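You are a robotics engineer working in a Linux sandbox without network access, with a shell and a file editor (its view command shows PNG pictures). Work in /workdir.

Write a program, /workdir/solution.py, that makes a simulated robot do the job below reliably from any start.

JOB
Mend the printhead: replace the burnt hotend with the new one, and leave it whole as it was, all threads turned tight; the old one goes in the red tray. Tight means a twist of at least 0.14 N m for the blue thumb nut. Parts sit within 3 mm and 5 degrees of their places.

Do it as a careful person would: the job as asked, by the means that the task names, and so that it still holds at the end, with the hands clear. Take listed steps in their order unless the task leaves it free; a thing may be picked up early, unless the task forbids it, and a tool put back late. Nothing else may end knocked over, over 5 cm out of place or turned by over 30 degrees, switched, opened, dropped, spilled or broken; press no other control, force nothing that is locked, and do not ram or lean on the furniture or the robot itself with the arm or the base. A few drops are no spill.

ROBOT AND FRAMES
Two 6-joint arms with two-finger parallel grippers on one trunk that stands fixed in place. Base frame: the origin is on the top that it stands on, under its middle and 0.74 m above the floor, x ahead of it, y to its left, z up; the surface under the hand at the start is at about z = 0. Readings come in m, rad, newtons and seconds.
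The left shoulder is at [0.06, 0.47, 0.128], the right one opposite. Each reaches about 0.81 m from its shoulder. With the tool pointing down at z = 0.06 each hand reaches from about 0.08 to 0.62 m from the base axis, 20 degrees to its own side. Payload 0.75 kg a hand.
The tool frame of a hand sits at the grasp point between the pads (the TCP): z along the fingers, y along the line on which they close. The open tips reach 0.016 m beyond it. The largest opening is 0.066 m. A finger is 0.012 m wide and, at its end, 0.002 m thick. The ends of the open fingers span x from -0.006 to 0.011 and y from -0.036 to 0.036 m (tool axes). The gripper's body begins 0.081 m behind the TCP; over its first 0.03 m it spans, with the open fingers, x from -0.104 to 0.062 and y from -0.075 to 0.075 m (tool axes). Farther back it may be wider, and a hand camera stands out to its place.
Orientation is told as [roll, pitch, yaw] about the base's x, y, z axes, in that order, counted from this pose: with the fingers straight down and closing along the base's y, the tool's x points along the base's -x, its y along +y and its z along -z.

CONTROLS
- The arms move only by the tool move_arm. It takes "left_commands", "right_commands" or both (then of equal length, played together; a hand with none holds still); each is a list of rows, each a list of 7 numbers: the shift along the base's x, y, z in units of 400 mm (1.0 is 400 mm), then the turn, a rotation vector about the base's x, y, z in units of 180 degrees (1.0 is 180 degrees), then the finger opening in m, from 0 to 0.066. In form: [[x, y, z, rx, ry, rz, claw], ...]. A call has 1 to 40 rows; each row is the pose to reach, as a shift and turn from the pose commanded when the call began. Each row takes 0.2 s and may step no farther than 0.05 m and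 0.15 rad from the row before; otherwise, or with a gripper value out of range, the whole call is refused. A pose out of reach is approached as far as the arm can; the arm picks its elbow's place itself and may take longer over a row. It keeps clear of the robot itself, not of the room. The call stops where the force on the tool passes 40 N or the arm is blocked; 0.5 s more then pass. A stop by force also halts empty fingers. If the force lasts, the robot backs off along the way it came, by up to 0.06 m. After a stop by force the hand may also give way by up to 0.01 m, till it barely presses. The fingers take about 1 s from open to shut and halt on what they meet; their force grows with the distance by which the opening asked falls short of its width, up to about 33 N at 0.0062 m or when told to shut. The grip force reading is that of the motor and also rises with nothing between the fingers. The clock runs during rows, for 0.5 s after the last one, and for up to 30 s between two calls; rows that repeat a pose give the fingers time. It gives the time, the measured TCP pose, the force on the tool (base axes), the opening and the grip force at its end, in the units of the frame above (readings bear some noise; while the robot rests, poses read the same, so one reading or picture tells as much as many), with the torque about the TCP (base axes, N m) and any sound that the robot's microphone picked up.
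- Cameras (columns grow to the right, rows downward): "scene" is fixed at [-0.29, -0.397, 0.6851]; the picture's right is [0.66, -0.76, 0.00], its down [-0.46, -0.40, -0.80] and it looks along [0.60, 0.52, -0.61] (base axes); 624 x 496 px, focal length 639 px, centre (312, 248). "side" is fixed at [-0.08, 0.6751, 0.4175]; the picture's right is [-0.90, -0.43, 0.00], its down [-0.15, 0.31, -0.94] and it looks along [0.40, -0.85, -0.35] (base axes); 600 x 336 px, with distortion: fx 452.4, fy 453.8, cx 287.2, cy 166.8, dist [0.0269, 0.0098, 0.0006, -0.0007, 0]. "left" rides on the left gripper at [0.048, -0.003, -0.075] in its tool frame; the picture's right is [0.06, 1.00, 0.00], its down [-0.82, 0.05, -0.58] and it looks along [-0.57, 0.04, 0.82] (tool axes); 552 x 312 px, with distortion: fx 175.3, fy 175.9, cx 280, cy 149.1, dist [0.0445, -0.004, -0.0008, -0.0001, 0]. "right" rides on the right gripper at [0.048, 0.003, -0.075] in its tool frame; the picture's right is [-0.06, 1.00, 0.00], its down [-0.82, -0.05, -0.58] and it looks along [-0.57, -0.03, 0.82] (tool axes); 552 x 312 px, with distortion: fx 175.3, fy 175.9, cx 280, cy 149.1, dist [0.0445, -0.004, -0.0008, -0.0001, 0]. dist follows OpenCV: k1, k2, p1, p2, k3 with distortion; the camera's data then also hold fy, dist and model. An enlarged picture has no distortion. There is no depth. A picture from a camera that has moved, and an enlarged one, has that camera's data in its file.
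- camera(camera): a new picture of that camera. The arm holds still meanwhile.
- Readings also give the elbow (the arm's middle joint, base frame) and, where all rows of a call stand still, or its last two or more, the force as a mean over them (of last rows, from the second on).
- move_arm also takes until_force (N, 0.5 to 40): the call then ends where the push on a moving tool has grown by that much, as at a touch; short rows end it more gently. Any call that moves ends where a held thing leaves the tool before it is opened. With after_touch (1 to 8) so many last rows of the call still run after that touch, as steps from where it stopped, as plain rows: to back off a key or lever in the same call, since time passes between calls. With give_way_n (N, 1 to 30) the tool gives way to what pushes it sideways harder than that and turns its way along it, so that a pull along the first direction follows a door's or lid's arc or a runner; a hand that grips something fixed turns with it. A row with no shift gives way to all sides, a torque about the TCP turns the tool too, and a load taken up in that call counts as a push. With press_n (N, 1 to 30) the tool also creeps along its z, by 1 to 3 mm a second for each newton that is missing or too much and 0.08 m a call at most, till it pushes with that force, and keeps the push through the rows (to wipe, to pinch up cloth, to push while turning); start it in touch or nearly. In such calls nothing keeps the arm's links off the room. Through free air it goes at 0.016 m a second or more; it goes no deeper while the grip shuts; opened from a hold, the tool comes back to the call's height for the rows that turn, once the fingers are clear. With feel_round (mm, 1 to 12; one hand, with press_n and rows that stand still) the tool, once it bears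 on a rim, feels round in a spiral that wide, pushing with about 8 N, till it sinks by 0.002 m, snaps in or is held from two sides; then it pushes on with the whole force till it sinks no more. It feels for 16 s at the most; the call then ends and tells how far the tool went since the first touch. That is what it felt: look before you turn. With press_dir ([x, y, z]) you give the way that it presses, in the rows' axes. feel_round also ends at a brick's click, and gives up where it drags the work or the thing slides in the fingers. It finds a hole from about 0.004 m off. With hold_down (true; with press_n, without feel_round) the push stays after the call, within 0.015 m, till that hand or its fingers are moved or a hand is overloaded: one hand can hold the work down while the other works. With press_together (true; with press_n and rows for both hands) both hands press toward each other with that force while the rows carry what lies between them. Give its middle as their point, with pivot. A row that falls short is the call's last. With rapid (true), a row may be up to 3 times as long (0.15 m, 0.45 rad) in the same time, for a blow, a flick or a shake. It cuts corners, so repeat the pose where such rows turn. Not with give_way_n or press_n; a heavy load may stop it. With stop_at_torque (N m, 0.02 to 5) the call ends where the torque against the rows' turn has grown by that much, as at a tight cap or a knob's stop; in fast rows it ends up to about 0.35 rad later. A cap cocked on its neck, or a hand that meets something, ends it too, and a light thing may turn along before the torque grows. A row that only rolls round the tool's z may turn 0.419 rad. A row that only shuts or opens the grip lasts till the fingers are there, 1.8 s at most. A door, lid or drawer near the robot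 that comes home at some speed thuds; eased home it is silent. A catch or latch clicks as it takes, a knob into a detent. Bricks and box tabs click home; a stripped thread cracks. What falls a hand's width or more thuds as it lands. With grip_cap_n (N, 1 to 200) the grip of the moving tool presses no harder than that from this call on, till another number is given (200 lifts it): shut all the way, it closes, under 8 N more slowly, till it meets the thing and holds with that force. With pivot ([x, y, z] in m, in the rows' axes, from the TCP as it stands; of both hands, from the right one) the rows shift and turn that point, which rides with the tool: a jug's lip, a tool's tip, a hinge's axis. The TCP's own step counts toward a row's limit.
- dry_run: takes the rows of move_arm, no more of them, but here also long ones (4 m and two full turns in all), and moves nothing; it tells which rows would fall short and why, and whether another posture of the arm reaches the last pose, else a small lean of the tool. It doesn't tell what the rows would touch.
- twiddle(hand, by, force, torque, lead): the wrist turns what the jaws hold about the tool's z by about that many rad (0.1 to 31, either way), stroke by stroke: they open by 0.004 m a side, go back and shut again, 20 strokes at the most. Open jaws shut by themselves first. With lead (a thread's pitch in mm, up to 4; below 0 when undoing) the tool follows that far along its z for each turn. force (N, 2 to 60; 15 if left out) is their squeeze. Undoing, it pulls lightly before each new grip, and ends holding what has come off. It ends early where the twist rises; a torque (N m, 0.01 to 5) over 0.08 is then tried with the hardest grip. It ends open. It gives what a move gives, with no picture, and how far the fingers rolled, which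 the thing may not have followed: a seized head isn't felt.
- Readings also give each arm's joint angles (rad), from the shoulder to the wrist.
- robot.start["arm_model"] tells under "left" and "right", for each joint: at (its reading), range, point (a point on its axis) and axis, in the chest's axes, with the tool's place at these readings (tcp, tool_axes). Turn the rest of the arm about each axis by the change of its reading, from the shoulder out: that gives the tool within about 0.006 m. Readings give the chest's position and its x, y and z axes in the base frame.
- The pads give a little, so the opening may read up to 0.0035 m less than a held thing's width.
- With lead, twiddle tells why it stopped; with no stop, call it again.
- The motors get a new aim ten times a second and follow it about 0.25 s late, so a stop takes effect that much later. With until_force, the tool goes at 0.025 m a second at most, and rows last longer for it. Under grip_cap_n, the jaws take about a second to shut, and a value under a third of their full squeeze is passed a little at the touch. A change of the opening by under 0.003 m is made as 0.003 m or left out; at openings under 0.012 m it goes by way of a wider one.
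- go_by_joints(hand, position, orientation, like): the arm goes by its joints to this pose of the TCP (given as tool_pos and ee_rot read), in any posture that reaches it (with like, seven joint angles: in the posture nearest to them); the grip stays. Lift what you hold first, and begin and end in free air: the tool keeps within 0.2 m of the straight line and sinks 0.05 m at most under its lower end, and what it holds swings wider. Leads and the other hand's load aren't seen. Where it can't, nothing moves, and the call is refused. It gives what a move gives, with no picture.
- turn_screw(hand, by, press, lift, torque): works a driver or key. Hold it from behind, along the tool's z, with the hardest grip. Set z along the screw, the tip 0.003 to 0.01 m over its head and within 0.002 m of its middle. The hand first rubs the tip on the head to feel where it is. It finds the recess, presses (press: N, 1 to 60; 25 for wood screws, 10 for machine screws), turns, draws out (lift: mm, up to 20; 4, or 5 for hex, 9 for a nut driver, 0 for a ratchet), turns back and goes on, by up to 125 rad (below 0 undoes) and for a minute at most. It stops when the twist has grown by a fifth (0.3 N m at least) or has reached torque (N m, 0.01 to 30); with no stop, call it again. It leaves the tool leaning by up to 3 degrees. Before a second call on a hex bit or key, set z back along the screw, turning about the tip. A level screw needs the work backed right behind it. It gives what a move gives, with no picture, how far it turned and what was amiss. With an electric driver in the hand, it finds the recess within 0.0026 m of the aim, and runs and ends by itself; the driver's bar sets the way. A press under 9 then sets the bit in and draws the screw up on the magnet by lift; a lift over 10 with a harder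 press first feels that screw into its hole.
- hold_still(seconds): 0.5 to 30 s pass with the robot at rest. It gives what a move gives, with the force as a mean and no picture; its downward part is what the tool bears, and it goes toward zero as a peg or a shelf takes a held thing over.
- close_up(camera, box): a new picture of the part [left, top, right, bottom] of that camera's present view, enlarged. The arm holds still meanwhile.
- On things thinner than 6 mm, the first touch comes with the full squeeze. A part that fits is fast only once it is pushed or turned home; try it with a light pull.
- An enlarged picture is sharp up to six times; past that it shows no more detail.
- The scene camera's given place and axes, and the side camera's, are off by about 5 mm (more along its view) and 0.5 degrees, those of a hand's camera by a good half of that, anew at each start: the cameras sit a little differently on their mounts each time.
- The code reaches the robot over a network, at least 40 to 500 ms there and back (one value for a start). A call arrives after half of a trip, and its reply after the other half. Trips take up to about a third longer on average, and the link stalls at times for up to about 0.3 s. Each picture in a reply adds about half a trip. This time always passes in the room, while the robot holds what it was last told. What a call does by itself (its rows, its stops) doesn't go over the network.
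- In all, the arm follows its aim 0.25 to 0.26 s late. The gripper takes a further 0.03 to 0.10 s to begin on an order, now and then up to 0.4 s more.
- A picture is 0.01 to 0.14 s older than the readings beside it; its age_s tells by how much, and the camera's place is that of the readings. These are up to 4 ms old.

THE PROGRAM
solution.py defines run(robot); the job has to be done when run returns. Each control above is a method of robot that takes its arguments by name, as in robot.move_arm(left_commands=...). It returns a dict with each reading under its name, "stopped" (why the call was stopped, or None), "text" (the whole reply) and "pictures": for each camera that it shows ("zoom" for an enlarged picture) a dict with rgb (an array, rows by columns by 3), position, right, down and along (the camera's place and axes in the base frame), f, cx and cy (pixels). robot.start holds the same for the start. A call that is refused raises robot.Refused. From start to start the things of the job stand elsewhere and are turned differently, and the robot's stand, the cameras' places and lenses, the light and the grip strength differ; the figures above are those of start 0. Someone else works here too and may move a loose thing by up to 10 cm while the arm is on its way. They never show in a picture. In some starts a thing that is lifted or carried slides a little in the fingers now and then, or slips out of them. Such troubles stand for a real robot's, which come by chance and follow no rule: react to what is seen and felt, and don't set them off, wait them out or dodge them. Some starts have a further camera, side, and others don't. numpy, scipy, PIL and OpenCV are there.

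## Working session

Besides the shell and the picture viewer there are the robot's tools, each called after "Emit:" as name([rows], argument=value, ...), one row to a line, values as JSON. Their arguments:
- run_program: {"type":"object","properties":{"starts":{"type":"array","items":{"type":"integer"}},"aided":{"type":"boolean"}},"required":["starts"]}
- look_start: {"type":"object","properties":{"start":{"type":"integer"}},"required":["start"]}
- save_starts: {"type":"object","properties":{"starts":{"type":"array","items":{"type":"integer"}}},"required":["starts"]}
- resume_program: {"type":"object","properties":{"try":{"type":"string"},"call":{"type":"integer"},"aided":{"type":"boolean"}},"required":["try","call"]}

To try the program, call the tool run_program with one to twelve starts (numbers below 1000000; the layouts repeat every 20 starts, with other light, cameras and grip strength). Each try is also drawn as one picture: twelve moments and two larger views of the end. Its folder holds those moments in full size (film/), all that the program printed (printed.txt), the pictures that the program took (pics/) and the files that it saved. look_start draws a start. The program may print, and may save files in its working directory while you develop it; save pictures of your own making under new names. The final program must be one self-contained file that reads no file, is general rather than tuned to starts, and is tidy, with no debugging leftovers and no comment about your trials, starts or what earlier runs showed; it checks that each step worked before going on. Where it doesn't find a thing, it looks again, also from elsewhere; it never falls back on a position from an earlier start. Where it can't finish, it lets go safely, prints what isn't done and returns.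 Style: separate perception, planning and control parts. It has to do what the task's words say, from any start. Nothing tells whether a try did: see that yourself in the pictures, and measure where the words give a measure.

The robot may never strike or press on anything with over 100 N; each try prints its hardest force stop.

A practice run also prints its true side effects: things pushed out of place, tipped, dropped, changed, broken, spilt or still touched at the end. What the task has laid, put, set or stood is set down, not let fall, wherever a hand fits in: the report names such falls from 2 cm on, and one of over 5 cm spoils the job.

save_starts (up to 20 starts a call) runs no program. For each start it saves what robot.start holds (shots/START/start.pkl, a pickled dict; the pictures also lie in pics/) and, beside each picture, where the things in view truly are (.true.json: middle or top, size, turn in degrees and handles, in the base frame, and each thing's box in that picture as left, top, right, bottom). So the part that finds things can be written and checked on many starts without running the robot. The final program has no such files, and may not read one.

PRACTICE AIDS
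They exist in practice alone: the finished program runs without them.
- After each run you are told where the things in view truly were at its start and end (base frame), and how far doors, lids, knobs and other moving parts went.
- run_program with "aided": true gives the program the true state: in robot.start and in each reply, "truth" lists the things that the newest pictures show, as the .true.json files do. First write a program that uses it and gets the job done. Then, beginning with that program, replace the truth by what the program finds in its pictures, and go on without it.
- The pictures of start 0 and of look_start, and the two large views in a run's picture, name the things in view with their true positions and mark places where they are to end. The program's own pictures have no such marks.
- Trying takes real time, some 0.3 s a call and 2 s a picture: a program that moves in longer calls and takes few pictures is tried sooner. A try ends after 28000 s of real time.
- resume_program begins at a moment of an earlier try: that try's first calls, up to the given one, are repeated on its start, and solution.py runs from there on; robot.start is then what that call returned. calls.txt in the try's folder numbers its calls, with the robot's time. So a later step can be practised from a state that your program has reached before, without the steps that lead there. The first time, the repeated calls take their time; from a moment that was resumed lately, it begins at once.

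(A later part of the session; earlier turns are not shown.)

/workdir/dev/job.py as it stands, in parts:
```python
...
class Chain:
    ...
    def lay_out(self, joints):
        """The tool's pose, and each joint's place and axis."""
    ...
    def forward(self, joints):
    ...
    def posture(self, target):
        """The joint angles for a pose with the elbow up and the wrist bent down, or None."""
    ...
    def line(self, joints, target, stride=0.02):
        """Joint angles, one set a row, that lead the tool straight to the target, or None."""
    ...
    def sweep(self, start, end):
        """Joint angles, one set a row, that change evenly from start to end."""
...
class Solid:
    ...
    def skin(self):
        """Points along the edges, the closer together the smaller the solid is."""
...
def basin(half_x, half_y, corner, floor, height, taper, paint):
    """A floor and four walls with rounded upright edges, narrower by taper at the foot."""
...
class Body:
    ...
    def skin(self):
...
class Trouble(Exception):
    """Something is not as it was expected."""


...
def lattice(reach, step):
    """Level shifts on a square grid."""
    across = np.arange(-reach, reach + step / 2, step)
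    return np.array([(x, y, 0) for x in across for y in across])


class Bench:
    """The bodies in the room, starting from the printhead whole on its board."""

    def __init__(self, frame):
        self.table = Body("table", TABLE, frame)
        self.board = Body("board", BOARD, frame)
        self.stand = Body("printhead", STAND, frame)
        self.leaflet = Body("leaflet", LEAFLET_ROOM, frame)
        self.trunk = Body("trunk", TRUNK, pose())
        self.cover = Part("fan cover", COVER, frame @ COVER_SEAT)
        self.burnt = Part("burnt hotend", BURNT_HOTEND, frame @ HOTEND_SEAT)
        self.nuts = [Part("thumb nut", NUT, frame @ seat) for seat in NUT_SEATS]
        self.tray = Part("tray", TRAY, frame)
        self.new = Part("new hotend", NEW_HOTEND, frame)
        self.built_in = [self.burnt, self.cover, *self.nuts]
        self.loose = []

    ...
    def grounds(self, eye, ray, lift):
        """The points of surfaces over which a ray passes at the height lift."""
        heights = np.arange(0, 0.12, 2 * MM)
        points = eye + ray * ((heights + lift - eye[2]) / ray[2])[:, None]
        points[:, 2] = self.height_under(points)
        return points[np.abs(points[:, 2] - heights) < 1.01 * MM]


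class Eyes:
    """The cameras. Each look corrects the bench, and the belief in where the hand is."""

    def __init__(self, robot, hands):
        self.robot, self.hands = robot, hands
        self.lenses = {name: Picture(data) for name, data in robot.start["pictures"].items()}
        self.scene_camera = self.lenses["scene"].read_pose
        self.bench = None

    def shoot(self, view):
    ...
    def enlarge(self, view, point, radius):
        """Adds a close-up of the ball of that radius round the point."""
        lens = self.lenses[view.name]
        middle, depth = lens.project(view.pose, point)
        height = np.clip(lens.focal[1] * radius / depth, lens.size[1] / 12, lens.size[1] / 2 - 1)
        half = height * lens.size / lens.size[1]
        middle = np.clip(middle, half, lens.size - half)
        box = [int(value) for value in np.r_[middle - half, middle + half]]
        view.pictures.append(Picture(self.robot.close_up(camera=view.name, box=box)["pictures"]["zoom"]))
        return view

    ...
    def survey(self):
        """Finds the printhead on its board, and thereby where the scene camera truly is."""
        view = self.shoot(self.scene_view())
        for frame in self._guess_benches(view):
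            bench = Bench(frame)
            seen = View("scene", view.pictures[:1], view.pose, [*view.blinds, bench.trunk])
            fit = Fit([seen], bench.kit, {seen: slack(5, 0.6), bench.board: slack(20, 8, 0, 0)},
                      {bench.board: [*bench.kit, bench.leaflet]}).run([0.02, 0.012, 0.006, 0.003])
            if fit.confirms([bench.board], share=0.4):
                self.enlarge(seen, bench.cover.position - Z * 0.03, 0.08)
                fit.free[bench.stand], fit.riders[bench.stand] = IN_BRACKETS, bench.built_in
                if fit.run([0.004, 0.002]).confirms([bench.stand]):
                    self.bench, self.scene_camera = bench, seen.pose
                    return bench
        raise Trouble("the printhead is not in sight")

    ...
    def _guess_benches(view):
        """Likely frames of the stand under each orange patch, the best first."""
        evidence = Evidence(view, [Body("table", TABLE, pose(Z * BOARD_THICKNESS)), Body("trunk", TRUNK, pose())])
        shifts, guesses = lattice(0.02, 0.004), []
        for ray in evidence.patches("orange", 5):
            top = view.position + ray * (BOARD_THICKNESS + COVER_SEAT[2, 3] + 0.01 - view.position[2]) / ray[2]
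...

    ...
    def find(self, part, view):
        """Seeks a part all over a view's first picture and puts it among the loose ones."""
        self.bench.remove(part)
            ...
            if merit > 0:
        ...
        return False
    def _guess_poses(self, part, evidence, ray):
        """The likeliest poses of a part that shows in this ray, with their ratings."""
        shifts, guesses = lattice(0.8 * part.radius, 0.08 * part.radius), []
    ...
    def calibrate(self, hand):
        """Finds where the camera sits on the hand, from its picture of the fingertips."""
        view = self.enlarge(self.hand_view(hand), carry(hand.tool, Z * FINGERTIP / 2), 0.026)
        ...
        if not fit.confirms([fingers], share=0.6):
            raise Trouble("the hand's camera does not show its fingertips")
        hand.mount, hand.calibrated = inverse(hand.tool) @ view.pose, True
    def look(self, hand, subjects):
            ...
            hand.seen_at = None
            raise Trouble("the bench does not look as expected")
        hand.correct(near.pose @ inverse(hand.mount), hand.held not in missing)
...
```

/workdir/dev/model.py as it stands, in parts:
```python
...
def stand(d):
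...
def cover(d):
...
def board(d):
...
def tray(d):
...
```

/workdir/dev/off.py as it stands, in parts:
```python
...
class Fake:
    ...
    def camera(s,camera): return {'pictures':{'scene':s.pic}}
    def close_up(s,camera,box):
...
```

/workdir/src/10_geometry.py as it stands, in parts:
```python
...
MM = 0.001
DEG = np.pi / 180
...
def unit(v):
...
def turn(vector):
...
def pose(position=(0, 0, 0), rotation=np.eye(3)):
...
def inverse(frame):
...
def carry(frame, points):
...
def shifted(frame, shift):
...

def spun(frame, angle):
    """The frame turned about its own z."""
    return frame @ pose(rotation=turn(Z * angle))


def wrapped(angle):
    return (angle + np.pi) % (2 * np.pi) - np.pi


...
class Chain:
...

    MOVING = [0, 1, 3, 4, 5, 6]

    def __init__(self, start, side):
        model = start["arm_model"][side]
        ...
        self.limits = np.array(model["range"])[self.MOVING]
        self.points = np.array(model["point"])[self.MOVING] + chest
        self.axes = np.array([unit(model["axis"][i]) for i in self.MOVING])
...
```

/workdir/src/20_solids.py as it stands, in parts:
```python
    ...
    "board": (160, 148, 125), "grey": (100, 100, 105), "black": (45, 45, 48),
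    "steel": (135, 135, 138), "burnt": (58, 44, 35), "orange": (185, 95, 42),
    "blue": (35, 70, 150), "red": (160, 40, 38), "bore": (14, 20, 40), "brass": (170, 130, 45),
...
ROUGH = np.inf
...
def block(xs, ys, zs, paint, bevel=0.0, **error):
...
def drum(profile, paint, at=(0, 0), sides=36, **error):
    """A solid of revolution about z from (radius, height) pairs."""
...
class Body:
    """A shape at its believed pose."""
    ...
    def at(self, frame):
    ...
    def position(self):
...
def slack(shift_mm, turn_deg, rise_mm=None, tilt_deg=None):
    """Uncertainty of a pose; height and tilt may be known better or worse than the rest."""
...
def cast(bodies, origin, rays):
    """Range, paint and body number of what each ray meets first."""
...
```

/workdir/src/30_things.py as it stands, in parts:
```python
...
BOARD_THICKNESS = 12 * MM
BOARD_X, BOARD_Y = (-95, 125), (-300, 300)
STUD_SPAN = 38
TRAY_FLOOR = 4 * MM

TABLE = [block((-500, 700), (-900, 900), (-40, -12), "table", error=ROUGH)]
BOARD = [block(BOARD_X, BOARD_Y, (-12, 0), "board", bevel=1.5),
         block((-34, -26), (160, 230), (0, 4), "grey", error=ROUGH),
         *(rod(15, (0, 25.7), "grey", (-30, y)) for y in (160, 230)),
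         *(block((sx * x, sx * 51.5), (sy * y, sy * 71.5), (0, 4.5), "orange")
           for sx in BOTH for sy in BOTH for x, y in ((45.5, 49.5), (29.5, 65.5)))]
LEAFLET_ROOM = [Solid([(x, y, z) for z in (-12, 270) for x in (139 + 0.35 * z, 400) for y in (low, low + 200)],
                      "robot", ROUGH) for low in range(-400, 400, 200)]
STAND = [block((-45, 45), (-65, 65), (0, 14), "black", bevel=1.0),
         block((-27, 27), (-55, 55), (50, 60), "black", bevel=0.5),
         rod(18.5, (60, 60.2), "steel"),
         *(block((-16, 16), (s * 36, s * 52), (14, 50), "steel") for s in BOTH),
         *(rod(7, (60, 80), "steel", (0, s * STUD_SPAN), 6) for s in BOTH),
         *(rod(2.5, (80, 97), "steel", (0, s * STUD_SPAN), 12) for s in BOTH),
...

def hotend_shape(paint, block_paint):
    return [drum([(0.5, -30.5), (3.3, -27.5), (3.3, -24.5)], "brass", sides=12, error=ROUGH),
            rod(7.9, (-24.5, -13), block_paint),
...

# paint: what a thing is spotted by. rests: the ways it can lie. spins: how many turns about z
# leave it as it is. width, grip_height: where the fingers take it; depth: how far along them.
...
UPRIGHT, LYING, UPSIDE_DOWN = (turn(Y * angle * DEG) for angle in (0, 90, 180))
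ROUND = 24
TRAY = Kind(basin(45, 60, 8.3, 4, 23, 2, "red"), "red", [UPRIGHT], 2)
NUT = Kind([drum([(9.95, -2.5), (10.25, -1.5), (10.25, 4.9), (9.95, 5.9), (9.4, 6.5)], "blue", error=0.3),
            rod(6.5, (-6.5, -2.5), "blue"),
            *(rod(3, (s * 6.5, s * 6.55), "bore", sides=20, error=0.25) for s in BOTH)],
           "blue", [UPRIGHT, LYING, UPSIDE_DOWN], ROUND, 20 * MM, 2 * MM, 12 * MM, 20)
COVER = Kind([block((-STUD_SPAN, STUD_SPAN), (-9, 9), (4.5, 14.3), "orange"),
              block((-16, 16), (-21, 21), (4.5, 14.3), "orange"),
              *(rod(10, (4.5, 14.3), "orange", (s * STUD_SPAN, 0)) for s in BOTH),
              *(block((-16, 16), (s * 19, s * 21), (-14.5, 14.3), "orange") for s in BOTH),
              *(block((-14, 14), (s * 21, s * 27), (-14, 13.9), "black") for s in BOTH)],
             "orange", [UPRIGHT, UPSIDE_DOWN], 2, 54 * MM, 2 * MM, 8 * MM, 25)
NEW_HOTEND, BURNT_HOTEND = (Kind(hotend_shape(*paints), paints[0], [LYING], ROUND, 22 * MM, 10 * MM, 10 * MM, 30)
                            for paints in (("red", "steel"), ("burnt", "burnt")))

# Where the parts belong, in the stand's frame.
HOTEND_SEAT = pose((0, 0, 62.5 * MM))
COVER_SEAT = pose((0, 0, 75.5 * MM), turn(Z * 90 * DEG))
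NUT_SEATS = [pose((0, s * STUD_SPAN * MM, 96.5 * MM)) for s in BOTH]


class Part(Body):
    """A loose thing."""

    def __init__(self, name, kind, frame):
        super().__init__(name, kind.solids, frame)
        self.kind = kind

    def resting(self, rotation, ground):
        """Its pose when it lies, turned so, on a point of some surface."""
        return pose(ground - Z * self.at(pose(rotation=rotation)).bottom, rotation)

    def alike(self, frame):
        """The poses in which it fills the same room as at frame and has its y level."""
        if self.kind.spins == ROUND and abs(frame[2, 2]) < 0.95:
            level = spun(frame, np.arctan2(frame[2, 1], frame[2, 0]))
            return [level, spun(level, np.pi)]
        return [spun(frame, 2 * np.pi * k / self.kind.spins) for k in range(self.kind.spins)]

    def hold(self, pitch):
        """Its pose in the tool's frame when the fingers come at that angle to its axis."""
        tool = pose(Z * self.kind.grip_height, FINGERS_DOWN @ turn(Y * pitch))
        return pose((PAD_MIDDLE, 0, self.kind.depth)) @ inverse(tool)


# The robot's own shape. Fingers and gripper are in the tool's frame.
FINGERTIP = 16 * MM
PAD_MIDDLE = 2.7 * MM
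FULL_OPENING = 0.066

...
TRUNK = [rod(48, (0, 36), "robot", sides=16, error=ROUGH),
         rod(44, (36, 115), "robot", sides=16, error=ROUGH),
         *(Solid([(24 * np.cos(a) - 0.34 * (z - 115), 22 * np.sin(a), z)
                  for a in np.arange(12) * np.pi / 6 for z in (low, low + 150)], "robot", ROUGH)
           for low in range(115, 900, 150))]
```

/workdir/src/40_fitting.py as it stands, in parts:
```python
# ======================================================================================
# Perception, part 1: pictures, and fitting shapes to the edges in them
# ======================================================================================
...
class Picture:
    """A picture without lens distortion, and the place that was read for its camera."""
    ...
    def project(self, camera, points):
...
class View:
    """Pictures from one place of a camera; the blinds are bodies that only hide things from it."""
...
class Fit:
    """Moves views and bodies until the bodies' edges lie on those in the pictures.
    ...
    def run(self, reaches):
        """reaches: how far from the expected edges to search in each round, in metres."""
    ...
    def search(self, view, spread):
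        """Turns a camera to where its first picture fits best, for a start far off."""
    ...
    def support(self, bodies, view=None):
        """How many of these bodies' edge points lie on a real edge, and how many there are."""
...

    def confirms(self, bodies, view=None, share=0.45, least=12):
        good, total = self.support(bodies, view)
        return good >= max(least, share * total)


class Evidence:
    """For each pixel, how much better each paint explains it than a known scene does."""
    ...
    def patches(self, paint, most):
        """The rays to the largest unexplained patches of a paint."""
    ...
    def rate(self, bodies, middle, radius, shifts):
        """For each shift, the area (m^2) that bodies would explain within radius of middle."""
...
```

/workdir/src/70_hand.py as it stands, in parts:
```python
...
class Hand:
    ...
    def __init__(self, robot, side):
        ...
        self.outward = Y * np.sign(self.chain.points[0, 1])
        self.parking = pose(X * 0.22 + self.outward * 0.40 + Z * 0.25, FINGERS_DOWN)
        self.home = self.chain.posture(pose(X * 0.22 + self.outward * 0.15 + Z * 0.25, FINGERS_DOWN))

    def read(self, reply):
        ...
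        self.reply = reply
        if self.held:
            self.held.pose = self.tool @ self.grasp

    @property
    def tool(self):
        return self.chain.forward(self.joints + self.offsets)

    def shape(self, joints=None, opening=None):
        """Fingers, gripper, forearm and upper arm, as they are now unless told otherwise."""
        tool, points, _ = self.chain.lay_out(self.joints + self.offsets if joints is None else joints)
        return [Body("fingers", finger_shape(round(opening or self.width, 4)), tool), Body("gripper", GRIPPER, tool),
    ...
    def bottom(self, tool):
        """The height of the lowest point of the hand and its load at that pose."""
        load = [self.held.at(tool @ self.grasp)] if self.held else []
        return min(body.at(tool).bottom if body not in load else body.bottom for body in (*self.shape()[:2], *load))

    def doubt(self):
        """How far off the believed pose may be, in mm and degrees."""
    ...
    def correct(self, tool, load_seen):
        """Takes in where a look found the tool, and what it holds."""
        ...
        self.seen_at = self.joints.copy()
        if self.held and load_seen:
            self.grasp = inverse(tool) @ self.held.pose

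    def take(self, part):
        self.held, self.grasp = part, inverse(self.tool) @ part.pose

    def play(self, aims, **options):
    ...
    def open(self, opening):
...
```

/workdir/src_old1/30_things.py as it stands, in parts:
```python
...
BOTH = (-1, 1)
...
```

View /workdir/view/a.png

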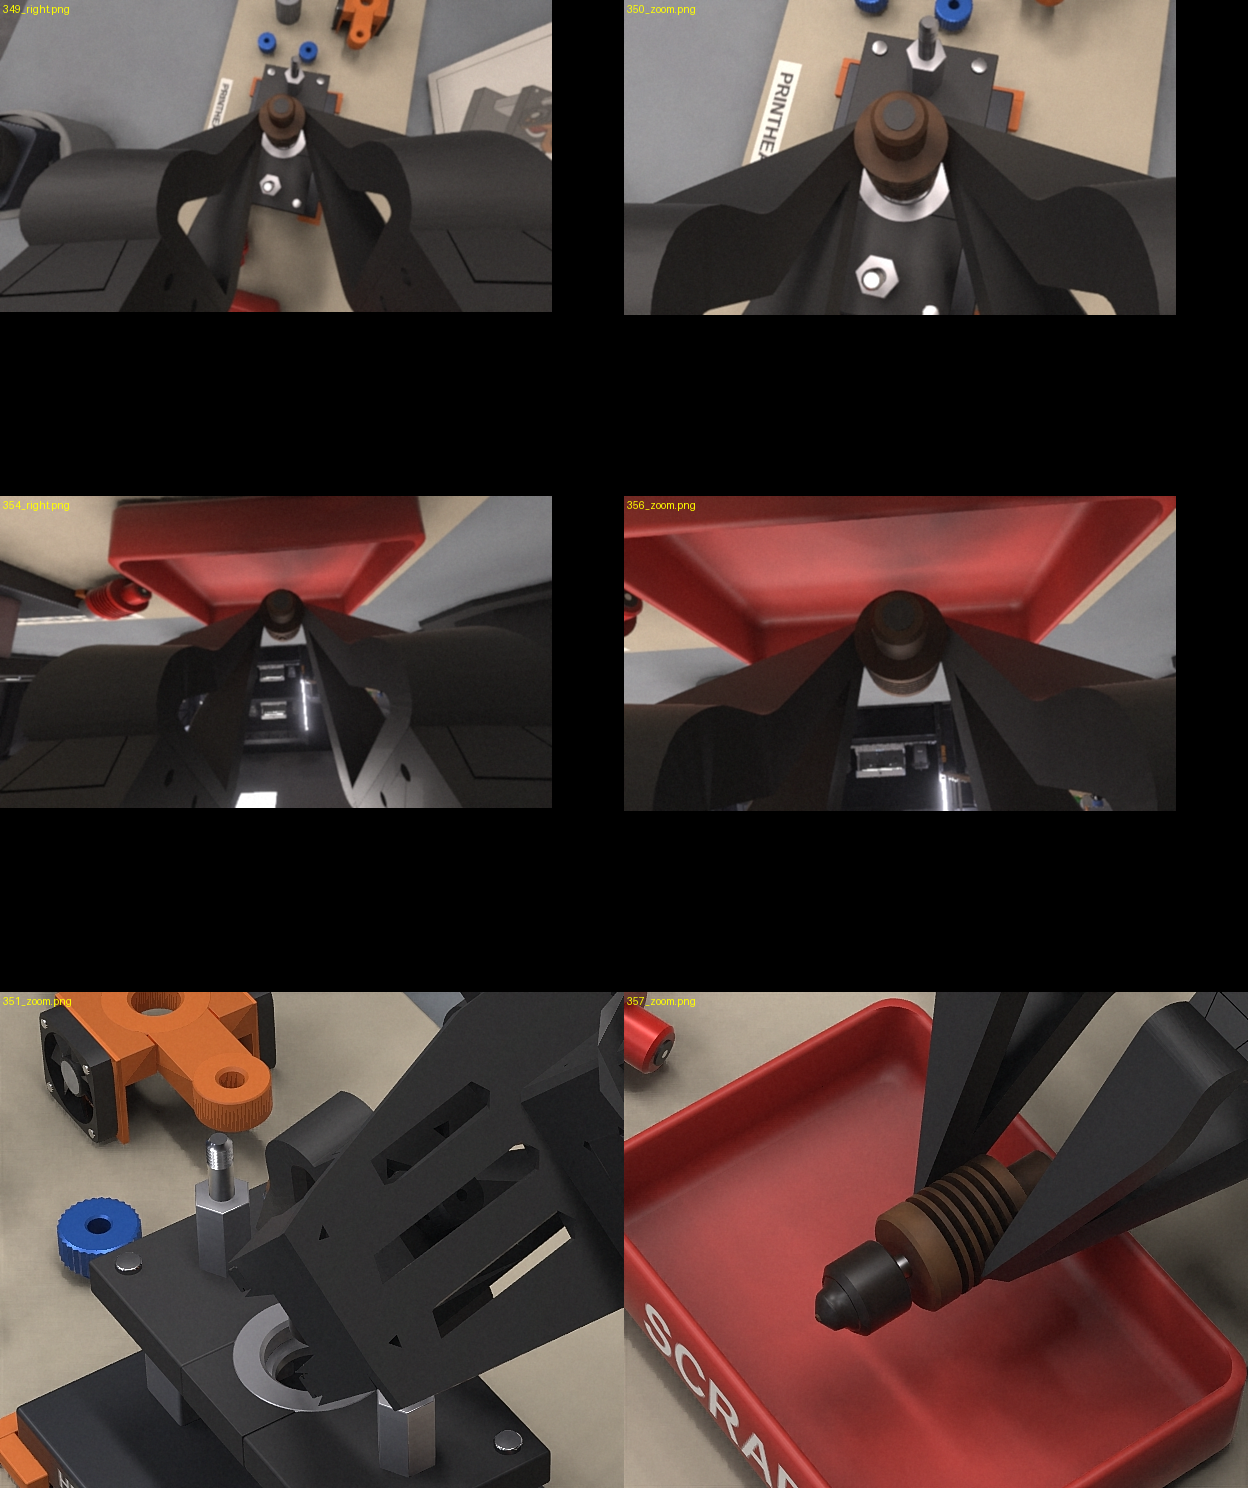

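```bash
cd /workdir; cp -r src /tmp/src_ctx3; python3 - <<'EOF'
import re
def sub(path,a,b,n=1):
    s=open(path).read(); assert s.count(a)>=1,(path,a); open(path,'w').write(s.replace(a,b) if n==0 else s.replace(a,b,n))
G='src/10_geometry.py'
sub(G,'''    MOVING = [0, 1, 3, 4, 5, 6]
''','''    MOVING = [0, 1, 3, 4, 5, 6]
    INWARD_SWING = 1.33
''')
sub(G,'''        self.points = np.array(model["point"])''','''        self.limits[0, 1] = self.INWARD_SWING
        self.points = np.array(model["point"])''')
sub(G,'''def spun(frame, angle):
    """The frame turned about its own z."""
    return frame @ pose(rotation=turn(Z * angle))
''','''def spun(frame, angle):
    """The frame turned about its own z."""
    return frame @ pose(rotation=turn(Z * angle))


def turned_about(frame, point, vector):
    return pose(point, turn(vector)) @ shifted(frame, -point)
''')
S='src/20_solids.py'
sub(S,'"burnt": (58, 44, 35)','"burnt": (72, 53, 41)')
T='src/30_things.py'
sub(T,'''def hotend_shape(paint, block_paint):
    return [drum([(0.5, -30.5), (3.3, -27.5), (3.3, -24.5)], "brass", sides=12, error=ROUGH),''','''def hotend_shape(paint, block_paint, nozzle_paint):
    return [drum([(0.5, -30.5), (3.3, -27.5), (3.3, -24.5)], nozzle_paint, sides=12, error=ROUGH),''')
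sub(T,'(("red", "steel"), ("burnt", "burnt"))','(("red", "steel", "brass"), ("burnt", "black", "black"))')
sub(T,'''    def resting(self, rotation, ground):''','''    def grip_point(self, frame):
        return carry(frame, Z * self.kind.grip_height)

    def resting(self, rotation, ground):''')
sub(T,'''        return pose((PAD_MIDDLE, 0, self.kind.depth)) @ inverse(tool)
''','''        return pose((PAD_MIDDLE, 0, self.kind.depth)) @ inverse(tool)

    def squared(self, grasp):
        """A pose in the tool's frame, turned as two flat pads turn the part."""
        axis = unit(grasp[:3, 2] * [1, 0, 1])
        return pose(self.grip_point(grasp) - axis * self.kind.grip_height, np.c_[np.cross(Y, axis), Y, axis])
''')
EOF
cat > src/50_bench.py <<'EOF'


# ======================================================================================
# Perception, part 2: what is believed about the bench, and looks that renew it
# ======================================================================================

class Trouble(Exception):
    """Something is not as it was expected."""


IN_BRACKETS = slack(0.5, 0.5, 0, 0)
RESTING = slack(3, 6, 0, 0)
LEANING = slack(3, 6, 1.5, 5)
BUILT_IN = slack(0.7, 1, 2, 0.7)
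IN_HAND = slack(1.5, 4)
FIXED_CAMERA = slack(0.4, 0.04)


def lattice(reach, step):
    """Level shifts on a square grid."""
    across = np.arange(-reach, reach + step / 2, step)
    return np.array([(x, y, 0) for x in across for y in across])


class Bench:
    """The bodies in the room, starting from the printhead whole on its board."""

    def __init__(self, frame):
        self.table = Body("table", TABLE, frame)
        self.board = Body("board", BOARD, frame)
        self.stand = Body("printhead", STAND, frame)
        self.leaflet = Body("leaflet", LEAFLET_ROOM, frame)
        self.trunk = Body("trunk", TRUNK, pose())
        self.cover = Part("fan cover", COVER, frame @ COVER_SEAT)
        self.burnt = Part("burnt hotend", BURNT_HOTEND, frame @ HOTEND_SEAT)
        self.nuts = [Part("thumb nut", NUT, frame @ seat) for seat in NUT_SEATS]
        self.tray = Part("tray", TRAY, frame)
        self.new = Part("new hotend", NEW_HOTEND, frame)
        self.parts = [self.tray, self.cover, self.new, self.burnt, *self.nuts]
        self.built_in = [self.burnt, self.cover, *self.nuts]
        self.loose = []

    @property
    def kit(self):
        return [self.table, self.board, self.stand, *self.built_in]

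    @property
    def bodies(self):
        return [self.trunk, self.leaflet, *self.kit, *self.loose]

    def remove(self, part):
        self.built_in, self.loose = ([other for other in group if other is not part]
                                     for group in (self.built_in, self.loose))

    def seats(self, part):
        """The places in the printhead that are meant for a part and that no other part takes."""
        seats = NUT_SEATS if part in self.nuts else [COVER_SEAT if part is self.cover else HOTEND_SEAT]
        rivals = [other for other in self.built_in if other is not part and other.kind.width == part.kind.width]
        return [self.stand.pose @ seat for seat in seats
                if all(np.linalg.norm(other.position - carry(self.stand.pose, seat[:3, 3])) > 0.02 for other in rivals)]

    def rise(self, part):
        """How far a part is above its seat."""
        return part.position[2] - self.seats(part)[0][2, 3]

    def in_tray(self, part):
        inside = np.abs(carry(inverse(self.tray.pose), part.position)) < TRAY_INSIDE
        return part in self.loose and self.tray in self.loose and inside.all()

    def height_under(self, points):
        above = np.r_[points[:, :2].mean(axis=0), 100.0]
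        rays = (points - above) / np.linalg.norm(points - above, axis=1, keepdims=True)
        return above[2] + rays[:, 2] * cast([*self.kit, *self.loose], above, rays)[0]

    def grounds(self, eye, ray, lift):
        """The points of surfaces over which a ray passes at the height lift."""
        heights = np.arange(0, 0.12, 2 * MM)
        points = eye + ray * ((heights + lift - eye[2]) / ray[2])[:, None]
        points[:, 2] = self.height_under(points)
        return points[np.abs(points[:, 2] - heights) < 1.01 * MM]


class Eyes:
    """The cameras. Each look corrects the bench, and the belief in where the hand is."""

    def __init__(self, robot, hands):
        self.robot, self.hands = robot, hands
        self.lenses = {name: Picture(data) for name, data in robot.start["pictures"].items()}
        self.scene_camera = self.lenses["scene"].read_pose
        self.bench = None

    def shoot(self, view):
        view.pictures.append(Picture(self.robot.camera(camera=view.name)["pictures"][view.name]))
        return view

    def enlarge(self, view, point, radius):
        """Adds a close-up of the ball of that radius round the point."""
        lens = self.lenses[view.name]
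        middle, depth = lens.project(view.pose, point)
        height = np.clip(lens.focal[1] * radius / depth, lens.size[1] / 12, lens.size[1] / 2 - 1)
        half = height * lens.size / lens.size[1]
        middle = np.clip(middle, half, lens.size - half)
        box = [int(value) for value in np.r_[middle - half, middle + half]]
        view.pictures.append(Picture(self.robot.close_up(camera=view.name, box=box)["pictures"]["zoom"]))
        return view

    def scene_view(self):
        blinds = [body for hand in self.hands for body in (*hand.shape(), *hand.load)]
        return View("scene", [], self.scene_camera, blinds)

    def hand_view(self, hand):
        return View(hand.side, [], hand.tool @ hand.mount, [*hand.partner.shape(), hand.shape()[0]])

    def survey(self):
        """Finds the printhead on its board, and thereby where the scene camera truly is."""
        view = self.shoot(self.scene_view())
        for frame in self._guess_benches(view):
            bench = Bench(frame)
            seen = View("scene", view.pictures[:1], view.pose, [*view.blinds, bench.trunk])
            fit = Fit([seen], bench.kit, {seen: slack(5, 0.6), bench.board: slack(20, 8, 0, 0)},
                      {bench.board: [*bench.kit, bench.leaflet]}).run([0.02, 0.012, 0.006, 0.003])
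            if fit.confirms([bench.board], share=0.4):
                self.enlarge(seen, bench.cover.position - Z * 0.03, 0.08)
                fit.free[bench.stand], fit.riders[bench.stand] = IN_BRACKETS, bench.built_in
                if fit.run([0.004, 0.002]).confirms([bench.stand], share=0.45):
                    self.bench, self.scene_camera = bench, seen.pose
                    return bench
        raise Trouble("the printhead is not in sight")

    @staticmethod
    def _guess_benches(view):
        """Likely frames of the stand under each orange patch, the best first."""
        evidence = Evidence(view, [Body("table", TABLE, pose(Z * BOARD_THICKNESS)), Body("trunk", TRUNK, pose())])
        shifts, guesses = lattice(0.02, 0.004), []
        for ray in evidence.patches("orange", 5):
            top = view.position + ray * (BOARD_THICKNESS + COVER_SEAT[2, 3] + 0.01 - view.position[2]) / ray[2]
            for yaw in np.arange(0, 360, 10) * DEG:
                bench = Bench(pose((*top[:2], BOARD_THICKNESS), turn(Z * yaw)))
                ratings = (evidence.rate(bench.kit[1:], top - Z * 0.04, 0.08, shifts)
                           + 0.2 * evidence.rate(bench.kit, top - Z * 0.04, 0.25, shifts))
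                guesses.append((ratings.max(), shifted(bench.board.pose, shifts[ratings.argmax()])))
        return [frame for _, frame in sorted(guesses, key=lambda guess: -guess[0])[:8]]

    def _match(self, part, guesses, leeway, views, scene, reaches=(0.004, 0.002, 0.001)):
        """Fits the part alone, from each guess, to views whose places are known; tells the best."""
        others = [body for body in scene if body is not part]
        views = [View(view.name, view.pictures, view.pose, [*view.blinds, *others]) for view in views]
        matches = []
        for guess in guesses:
            body = part.at(guess)
            fit = Fit(views, [body], {body: leeway}).run(reaches)
            matches.append(Match(*fit.support([body]), body.pose))
        return max(matches, key=lambda match: match.merit)

    def still_there(self, part):
        """False if the scene camera should see a part where it is believed, and does not."""
        view = self.enlarge(self.scene_view(), part.position, part.radius)
        leeway = BUILT_IN if part in self.bench.built_in else RESTING
        match = self._match(part, [part.pose], leeway, [view], self.bench.bodies, (0.005, 0.002))
        if match.holds:
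            part.pose = match.pose
        return match.holds or match.total < 20

    def find_seated(self, part):
        """Seeks a part at its seats and above them, and if so puts it among the built-in ones."""
        for seat in self.bench.seats(part):
            view = self.enlarge(self.scene_view(), seat[:3, 3], part.radius + 0.01)
            guesses = [shifted(seat, Z * rise * MM) for rise in (0, 4, 8)]
            match = self._match(part, guesses, BUILT_IN, [view], self.bench.bodies)
            if match.holds:
                part.pose = match.pose
                self.bench.built_in.append(part)
                return True
        return False

    def find(self, part, view):
        """Seeks a part all over a view's first picture and puts it among the loose ones."""
        evidence = Evidence(view, self.bench.bodies)
        groups = [self._guess_poses(part, evidence, ray) for ray in evidence.patches(part.kind.paint, 4)]
        for guesses in sorted(filter(None, groups), key=lambda group: -group[0][0]):
            frames = [frame for _, frame in guesses]
            close = self.enlarge(View(view.name, [], view.pose, view.blinds), frames[0][:3, 3], 1.5 * part.radius)
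            match = self._match(part, frames, RESTING, [close], self.bench.bodies, (0.008, 0.004, 0.002))
            if match.holds:
                part.pose = match.pose
                self.bench.loose.append(part)
                return True
        return False

    def _guess_poses(self, part, evidence, ray):
        """The likeliest poses of a part that shows in this ray, with their ratings."""
        shifts, guesses = lattice(0.8 * part.radius, 0.08 * part.radius), []
        for rest in part.kind.rests:
            lift = part.resting(rest, np.zeros(3))[2, 3]
            yaws = [0] if part.kind.spins == ROUND and rest is not LYING else np.arange(0, 360, 15) * DEG
            found = []
            for ground, yaw in itertools.product(self.bench.grounds(evidence.view.position, ray, lift), yaws):
                frame = pose(ground + Z * lift, turn(Z * yaw) @ rest)
                ratings = evidence.rate([part.at(frame)], frame[:3, 3], part.radius, shifts)
                found.append((ratings.max(), shifted(frame, shifts[ratings.argmax()])))
            guesses += sorted(found, key=lambda guess: -guess[0])[:3]
        return sorted((guess for guess in guesses if guess[0] > 0), key=lambda guess: -guess[0])

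    def calibrate(self, hand):
        """Finds where the camera sits on the hand, from its picture of the fingertips."""
        view = self.enlarge(self.hand_view(hand), carry(hand.tool, Z * FINGERTIP / 2), 0.026)
        fingers = view.blinds.pop()
        ground = Body("ground", [block((-900, 900), (-900, 900), (100, 110), "board", error=ROUGH)], hand.tool)
        fit = Fit([view], [fingers, ground], {view: slack(3, 0.3)}).run([0.008, 0.004, 0.002, 0.001])
        if not fit.confirms([fingers], share=0.6):
            raise Trouble("the hand's camera does not show its fingertips")
        hand.mount, hand.calibrated = inverse(hand.tool) @ view.pose, True

    def look(self, hand, part=None, leeway=IN_HAND):
        """Measures where the hand is, and a part that may be off by the leeway.

        Raises Trouble if the bench or the part does not show where it was believed.
        """
        bench, near, far = self.bench, self.shoot(self.hand_view(hand)), self.scene_view()
        fingers = near.blinds.pop()
        far.blinds = [*hand.partner.shape(), *hand.shape()[1:]]
        before = {body: body.pose for body in (*bench.bodies, fingers, *hand.load)}
        shift, tilt = hand.doubt()
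        fit = Fit([near], before, {near: slack(shift, tilt)}, {near: [fingers, *hand.load], bench.stand: bench.built_in})
        if part in bench.loose:
            fit.free[part] = leeway
        if tilt > 1.2:
            fit.search(near, tilt * 2.3 * DEG).run([0.012])
        fit.run([0.006])
        if part:
            self.enlarge(near, part.position, part.radius + 0.012)
            fit.views.append(self.enlarge(far, part.position, 0.05))
            if part is hand.held:
                part.pose = self._match(part, self._slides(hand, part), leeway, fit.views, before).pose
            fit.free.update({far: FIXED_CAMERA, bench.stand: IN_BRACKETS, part: leeway})
        fit.run([0.004, 0.002, 0.001])
        good, total = fit.support([bench.board, bench.stand], near)
        if good < 0.35 * total - 10:
            for body, frame in before.items():
                body.pose = frame
            hand.seen_at = None
            raise Trouble("the bench does not look as expected")
        seen = part is None or Match(*fit.support([part]), part.pose).holds
        hand.correct(near.pose @ inverse(hand.mount), part is hand.held and seen)
        if not seen:
            part.pose = before[part]
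            raise Trouble(f"the {part.name} is not where it was expected")

    @staticmethod
    def _slides(hand, part):
        """Where a held part may be if it slid down between the pads."""
        closing = hand.tool[:3, 1]
        return [shifted(part.pose, unit(closing * closing[2] - Z) * depth * MM) for depth in (0, 5, 10)]
EOF
python3 - <<'EOF'
def sub(path,a,b,n=1):
    s=open(path).read(); assert s.count(a)>=1,(path,a); open(path,'w').write(s.replace(a,b) if n==0 else s.replace(a,b,n))
F='/workdir/src/40_fitting.py'
sub(F,'''    def confirms(self, bodies, view=None, share=0.45, least=12):
        good, total = self.support(bodies, view)
        return good >= max(least, share * total)
''','''    def confirms(self, bodies, share):
        good, total = self.support(bodies)
        return good >= max(12, share * total)


class Match(namedtuple("Match", "good total pose")):
    """A fitted pose, with how many of its edge points lie on real edges."""

    @property
    def merit(self):
        return self.good - 0.33 * self.total

    @property
    def holds(self):
        return self.merit > 0 and self.good >= 12
''')
sub('/workdir/src/30_things.py','TRAY_FLOOR = 4 * MM\n','TRAY_FLOOR = 4 * MM\nTRAY_INSIDE = np.array([36, 51, 22]) * MM\n')
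EOF
```

```text
(no output)
```

```bash
cd /workdir; python3 - <<'EOF'
def sub(path,a,b,n=1):
    s=open(path).read(); assert s.count(a)>=1,(path,a); open(path,'w').write(s.replace(a,b) if n==0 else s.replace(a,b,n))
T='src/30_things.py'
s=open(T).read()
i,j=s.index('# paint: what a thing is spotted by'),s.index('class Part(Body)')
s=s[:i]+'''# Where the parts belong, in the stand's frame.
HOTEND_SEAT = pose((0, 0, 62.5 * MM))
COVER_SEAT = pose((0, 0, 75.5 * MM), turn(Z * 90 * DEG))
NUT_SEATS = [pose((0, s * STUD_SPAN * MM, 96.5 * MM)) for s in BOTH]

# paint: what a thing is spotted by. rests: the ways it can lie, the handiest first. spins: how
# many turns about z leave it as it is. entries: the heights over its seat at which it meets
# the printhead. width, grip_height: where the fingers take it; depth: how far along them.
Kind = namedtuple("Kind", "solids paint rests spins seats entries width grip_height depth squeeze",
                  defaults=[None] * 6)
UPRIGHT, LYING, UPSIDE_DOWN = (turn(Y * angle * DEG) for angle in (0, 90, 180))
ROUND = 24

TRAY = Kind(basin(45, 60, 8.3, 4, 23, 2, "red"), "red", [UPRIGHT], 2)
NUT = Kind([drum([(9.95, -2.5), (10.25, -1.5), (10.25, 4.9), (9.95, 5.9), (9.4, 6.5)], "blue", error=0.3),
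            rod(6.5, (-6.5, -2.5), "blue"),
            *(rod(3, (s * 6.5, s * 6.55), "bore", sides=20, error=0.25) for s in BOTH)],
           "blue", [UPRIGHT, LYING, UPSIDE_DOWN], ROUND, NUT_SEATS, [7 * MM], 20 * MM, 2 * MM, 12 * MM, 20)
COVER = Kind([block((-STUD_SPAN, STUD_SPAN), (-9, 9), (4.5, 14.3), "orange"),
              block((-16, 16), (-21, 21), (4.5, 14.3), "orange"),
              *(rod(10, (4.5, 14.3), "orange", (s * STUD_SPAN, 0)) for s in BOTH),
              *(block((-16, 16), (s * 19, s * 21), (-14.5, 14.3), "orange") for s in BOTH),
              *(block((-14, 14), (s * 21, s * 27), (-14, 13.9), "black") for s in BOTH)],
             "orange", [UPRIGHT, UPSIDE_DOWN], 2, [COVER_SEAT], [17 * MM], 54 * MM, 2 * MM, 8 * MM, 25)
NEW_HOTEND, BURNT_HOTEND = (Kind(hotend_shape(*paints), paints[0], [LYING], ROUND, [HOTEND_SEAT],
                                 [23 * MM, 6 * MM], 22 * MM, 10 * MM, 10 * MM, 30)
                            for paints in (("red", "steel", "brass"), ("burnt", "black", "black")))


'''+s[j:]
open(T,'w').write(s)
B='src/50_bench.py'
s=open(B).read()
i,j=s.index('    def seats(self, part):'),s.index('    def in_tray')
s=s[:i]+'''    def seats(self, part):
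        """The places in the printhead that are meant for a part and that no other part takes."""
        seats = [self.stand.pose @ seat for seat in part.kind.seats]
        return [seat for seat in seats if all(np.linalg.norm(other.position - seat[:3, 3]) > 0.01 + other.radius / 10
                                              for other in self.built_in if other is not part and other is not self.cover)]

    def rise(self, part):
        """How far a part is above its seat."""
        return part.position[2] - (self.stand.pose @ part.kind.seats[0])[2, 3]

'''+s[j:]
s=s.replace('''        return [seat for seat in seats if all(np.linalg.norm(other.position - seat[:3, 3]) > 0.01 + other.radius / 10
                                              for other in self.built_in if other is not part and other is not self.cover)]
''','''        rivals = [other for other in self.built_in if other is not part and other.kind.width == part.kind.width]
        return [seat for seat in seats if all(np.linalg.norm(rival.position - seat[:3, 3]) > 0.02 for rival in rivals)]
''')
open(B,'w').write(s)
EOF
cat > src/60_plan.py <<'EOF'


# ======================================================================================
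# Planning: which hand takes a part how, where it goes, and the way there
# ======================================================================================

Stance = namedtuple("Stance", "cost frame")
Transfer = namedtuple("Transfer", "cost hand tool opening")

CRUISING_HEIGHT = 0.135
GREATEST_LEAN = 70 * DEG
FLATTEST_VIEW = 76 * DEG
JOINT_MARGINS = np.array([0.05, 0.15, 0.15, 0.15, 0.15, 0.15])
PITCHES = np.arange(-180, 180, 10) * DEG
SKEWS = np.array([0, -15, 15, -30, 30]) * DEG
YAWS = np.arange(0, 360, 30) * DEG
JAW_ROOM = 7 * MM


def opening_for(part, skew=0.0):
    return min(part.kind.width + 2 * JAW_ROOM + 0.04 * abs(skew), FULL_OPENING)


class Planner:
    """A place is a pair: what it costs, and a pose of the part."""

    def __init__(self, bench, hands, scene_eye):
        self.bench, self.hands, self.scene_eye = bench, hands, scene_eye

    @staticmethod
    def _awkwardness(hand, tool):
        """The cost of a lean and of a flat view from the hand's camera."""
        lean, view = np.arccos(np.clip([-tool[2, 2], -tool[2, :3] @ hand.mount[:3, 2]], -1, 1))
        if lean > GREATEST_LEAN or view > FLATTEST_VIEW:
            return np.inf
        return (lean / (45 * DEG)) ** 2 + 0.5 * (view / (45 * DEG)) ** 2

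    @staticmethod
    def strain(hand, tool):
        """The cost of a posture near the arm's limits, from the tool's pose up to the way out."""
        chain, cost = hand.chain, 0.0
        for rise in (0, max(CRUISING_HEIGHT + 0.04 - tool[2, 3], 0.05)):
            joints = chain.posture(shifted(tool, Z * rise))
            if joints is None:
                return np.inf
            points = chain.lay_out(joints)[1]
            stretch = np.linalg.norm(points[4] - points[1]) / chain.span
            margin = (np.minimum(joints - chain.limits[:, 0], chain.limits[:, 1] - joints) / JOINT_MARGINS).min()
            if stretch > 0.975 or margin < 1 or joints[4] < 0.35:
                return np.inf
            cost += (max(stretch - 0.8, 0) / 0.15) ** 2 + max(0.8 - joints[4], 0) + 0.2 * max(3 - margin, 0)
            cost += 0.02 * abs(joints[5])
        return cost

    def room(self, hand, joints, opening, ignored):
        """How much more room the arm has than it needs."""
        fingers, gripper, forearm, _ = hand.shape(joints, opening)
        things = [body for body in self.bench.bodies if body not in ignored]
        robot = [self.bench.trunk, *hand.partner.shape(hand.partner.parking)]
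        return min(gap([fingers], things) - 1.5 * MM, gap([gripper, forearm], things) - 8 * MM,
                   gap([fingers, gripper, forearm], robot) - 22 * MM)

    def _hindrance(self, hand, part, frame, tool, opening):
        """The cost of a tight spot, and of an arm that hides the part from the scene camera."""
        joints = hand.chain.posture(tool)
        room = self.room(hand, joints, opening, [part])
        if room < 0:
            return np.inf
        rays = part.at(frame).skin[::8] - self.scene_eye
        ranges = np.linalg.norm(rays, axis=1)
        hidden = cast(hand.shape(joints, part.kind.width), self.scene_eye, rays / ranges[:, None])[0] < ranges
        return 0.5 * max(1 - room / (8 * MM), 0) + 0.8 * hidden.mean()

    def stance(self, hand, part, hold, places, ceiling=np.inf, opening=None):
        """The best of the places for a hand that holds the part so."""
        options = []
        for bias, place in places:
            for frame in part.alike(place):
                tool = frame @ inverse(hold)
                cost = bias + self._awkwardness(hand, tool)
                if cost < ceiling:
                    options.append((cost + self.strain(hand, tool), frame, tool))
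        best = Stance(np.inf, None)
        for cost, frame, tool in sorted(options, key=lambda option: option[0]):
            if cost >= min(best.cost, ceiling):
                break
            cost += self._hindrance(hand, part, frame, tool, opening or opening_for(part))
            if cost < min(best.cost, ceiling):
                best = Stance(cost, frame)
        return best

    def transfer(self, part, origin, places, pitches=PITCHES):
        """The best way to take a part at origin so that it can be put at one of the places.

        A round part that lies on its side may be taken askew: the closing fingers turn it.
        """
        lies = part.kind.spins == ROUND and abs(origin[2, 2]) < 0.5
        options = []
        for hand, pitch in itertools.product(self.hands, pitches):
            hold = part.hold(pitch)
            floors = [min((bias + self._awkwardness(hand, frame @ inverse(hold))
                           for bias, place in ends for frame in part.alike(place)[:2]), default=np.inf)
                      for ends in ([(0, origin)], places)]
            options += [(sum(floors) + 4 * abs(skew), floors[1], hand, hold, skew) for skew in (SKEWS if lies else [0])]
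        best, puts = Transfer(np.inf, None, None, None), {}
        for floor, put_floor, hand, hold, skew in sorted(options, key=lambda option: option[0]):
            if floor >= best.cost:
                break
            start = (4 * abs(skew), turned_about(origin, part.grip_point(origin), Z * skew))
            take = self.stance(hand, part, hold, [start], best.cost - put_floor, opening_for(part, skew))
            if take.cost < np.inf:
                if id(hold) not in puts:
                    puts[id(hold)] = self.stance(hand, part, hold, places, best.cost).cost
                if take.cost + puts[id(hold)] < best.cost:
                    best = Transfer(take.cost + puts[id(hold)], hand, take.frame @ inverse(hold), opening_for(part, skew))
        return best

    def free_places(self, part, rotations, most=4):
        """Places on the board for a part: clear of all else, in sight, and near the printhead."""
        board = self.bench.board
        others = [body for body in self.bench.bodies if body not in (part, board, self.bench.table)]
        blocking = [*others, Body("holder", BOARD[1:], board.pose)]
        inset = part.radius / MM + 15
        places = []
        for x, y in itertools.product(np.arange(BOARD_X[0] + inset, BOARD_X[1] - inset, 12),
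                                      np.arange(BOARD_Y[0] + inset, BOARD_Y[1] - inset, 12)):
            ground = carry(board.pose, np.array([x, y, 0]) * MM)
            sight = ground - self.scene_eye
            cost = np.linalg.norm((ground - part.position)[:2]) / 0.15
            cost += cast(others, self.scene_eye, unit(sight)[None])[0][0] < np.linalg.norm(sight)
            if self.bench.new in self.bench.loose and part is not self.bench.new:
                cost += max(1 - np.linalg.norm(ground - self.bench.new.position) / 0.15, 0) * 2
            places.append((cost, ground))
        chosen, grounds = [], []
        for cost, ground in sorted(places, key=lambda place: place[0]):
            if all(np.linalg.norm(ground - other) > 0.04 for other in grounds):
                frames = [part.resting(board.pose[:3, :3] @ rotation, ground) for rotation in rotations]
                free = [(cost, frame) for frame in frames if gap([part.at(frame)], blocking) > 0.022]
                chosen, grounds = chosen + free, grounds + [ground] * bool(free)
            if len(grounds) == most:
                break
        return chosen

    def tray_places(self, part):
        floor = self.bench.tray.position + Z * TRAY_FLOOR
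        return [(0, part.resting(turn(Z * yaw) @ LYING, floor)) for yaw in YAWS]

    def stopovers(self, part, rest, goals):
        """Free places for a part that lies in the given way, dearer the worse it goes on to a goal."""
        places = self.free_places(part, [turn(Z * yaw) @ rest for yaw in (YAWS[::3] if rest is UPRIGHT else YAWS)], 3)
        return [(cost + min(self.transfer(part, frame, goals, PITCHES[::2]).cost, 20), frame) for cost, frame in places]

    def route(self, hand, target):
        """The joints' way to a pose: straight up, across above all things, and straight down."""
        start = hand.joints + hand.offsets
        for height, vias in itertools.product(CRUISING_HEIGHT + np.array([0, 0.04]), ([], [hand.home])):
            up, over = (shifted(tool, Z * max(height - hand.bottom(tool), 0)) for tool in (hand.tool, target))
            rise, above = hand.chain.line(start, up), hand.chain.posture(over)
            if rise is None or above is None:
                continue
            across = [joints for a, b in zip([rise[-1], *vias], [*vias, above]) for joints in hand.chain.sweep(a, b)]
            descent = hand.chain.line(above, target)
            if descent is not None and all(self._passes(hand, joints) for joints in across[::2]):
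                return [*rise, *across, *descent]
        raise Trouble("there is no free way for the arm")

    def _passes(self, hand, joints):
        tool = hand.chain.forward(joints)
        return hand.bottom(tool) > CRUISING_HEIGHT - 0.012 and self.room(hand, joints, hand.width, []) > 0
EOF
python3 - <<'EOF'
def sub(path,a,b,n=1):
    s=open(path).read(); assert s.count(a)>=1,(path,a); open(path,'w').write(s.replace(a,b) if n==0 else s.replace(a,b,n))
H='/workdir/src/70_hand.py'
sub(H,'''        self.parking = pose(X * 0.22 + self.outward * 0.40 + Z * 0.25, FINGERS_DOWN)
        self.home = self.chain.posture(pose(X * 0.22 + self.outward * 0.15 + Z * 0.25, FINGERS_DOWN))
''','''        self.parking, self.home = (self.chain.posture(pose(X * 0.22 + self.outward * side_ways + Z * 0.25, FINGERS_DOWN))
                                   for side_ways in (0.40, 0.15))
''')
sub(H,'''    def shape(self, joints=None''','''    @property
    def load(self):
        return [self.held] if self.held else []

    def shape(self, joints=None''')
sub(H,'''        load = [self.held.at(tool @ self.grasp)] if self.held else []
        return min(body.at(tool).bottom if body not in load else body.bottom for body in (*self.shape()[:2], *load))
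''','''        motion = tool @ inverse(self.tool)
        return min(body.at(motion @ body.pose).bottom for body in (*self.shape()[:2], *self.load))
''')
sub(H,'''        if self.held and load_seen:
            self.grasp = inverse(tool) @ self.held.pose

    def take(self, part):
        self.held, self.grasp = part, inverse(self.tool) @ part.pose
''','''        if self.held:
            self.grasp = self.held.squared(inverse(tool) @ self.held.pose) if load_seen else self.grasp
            self.held.pose = tool @ self.grasp

    def take(self, part):
        """Notes that the fingers have closed on a part, and so have brought it to their middle."""
        grasp = part.squared(inverse(self.tool) @ part.pose)
        self.held, self.grasp = part, shifted(grasp, -Y * grasp[1, 3])
        part.pose = self.tool @ self.grasp
''')
EOF
```

```text
(no output)
```

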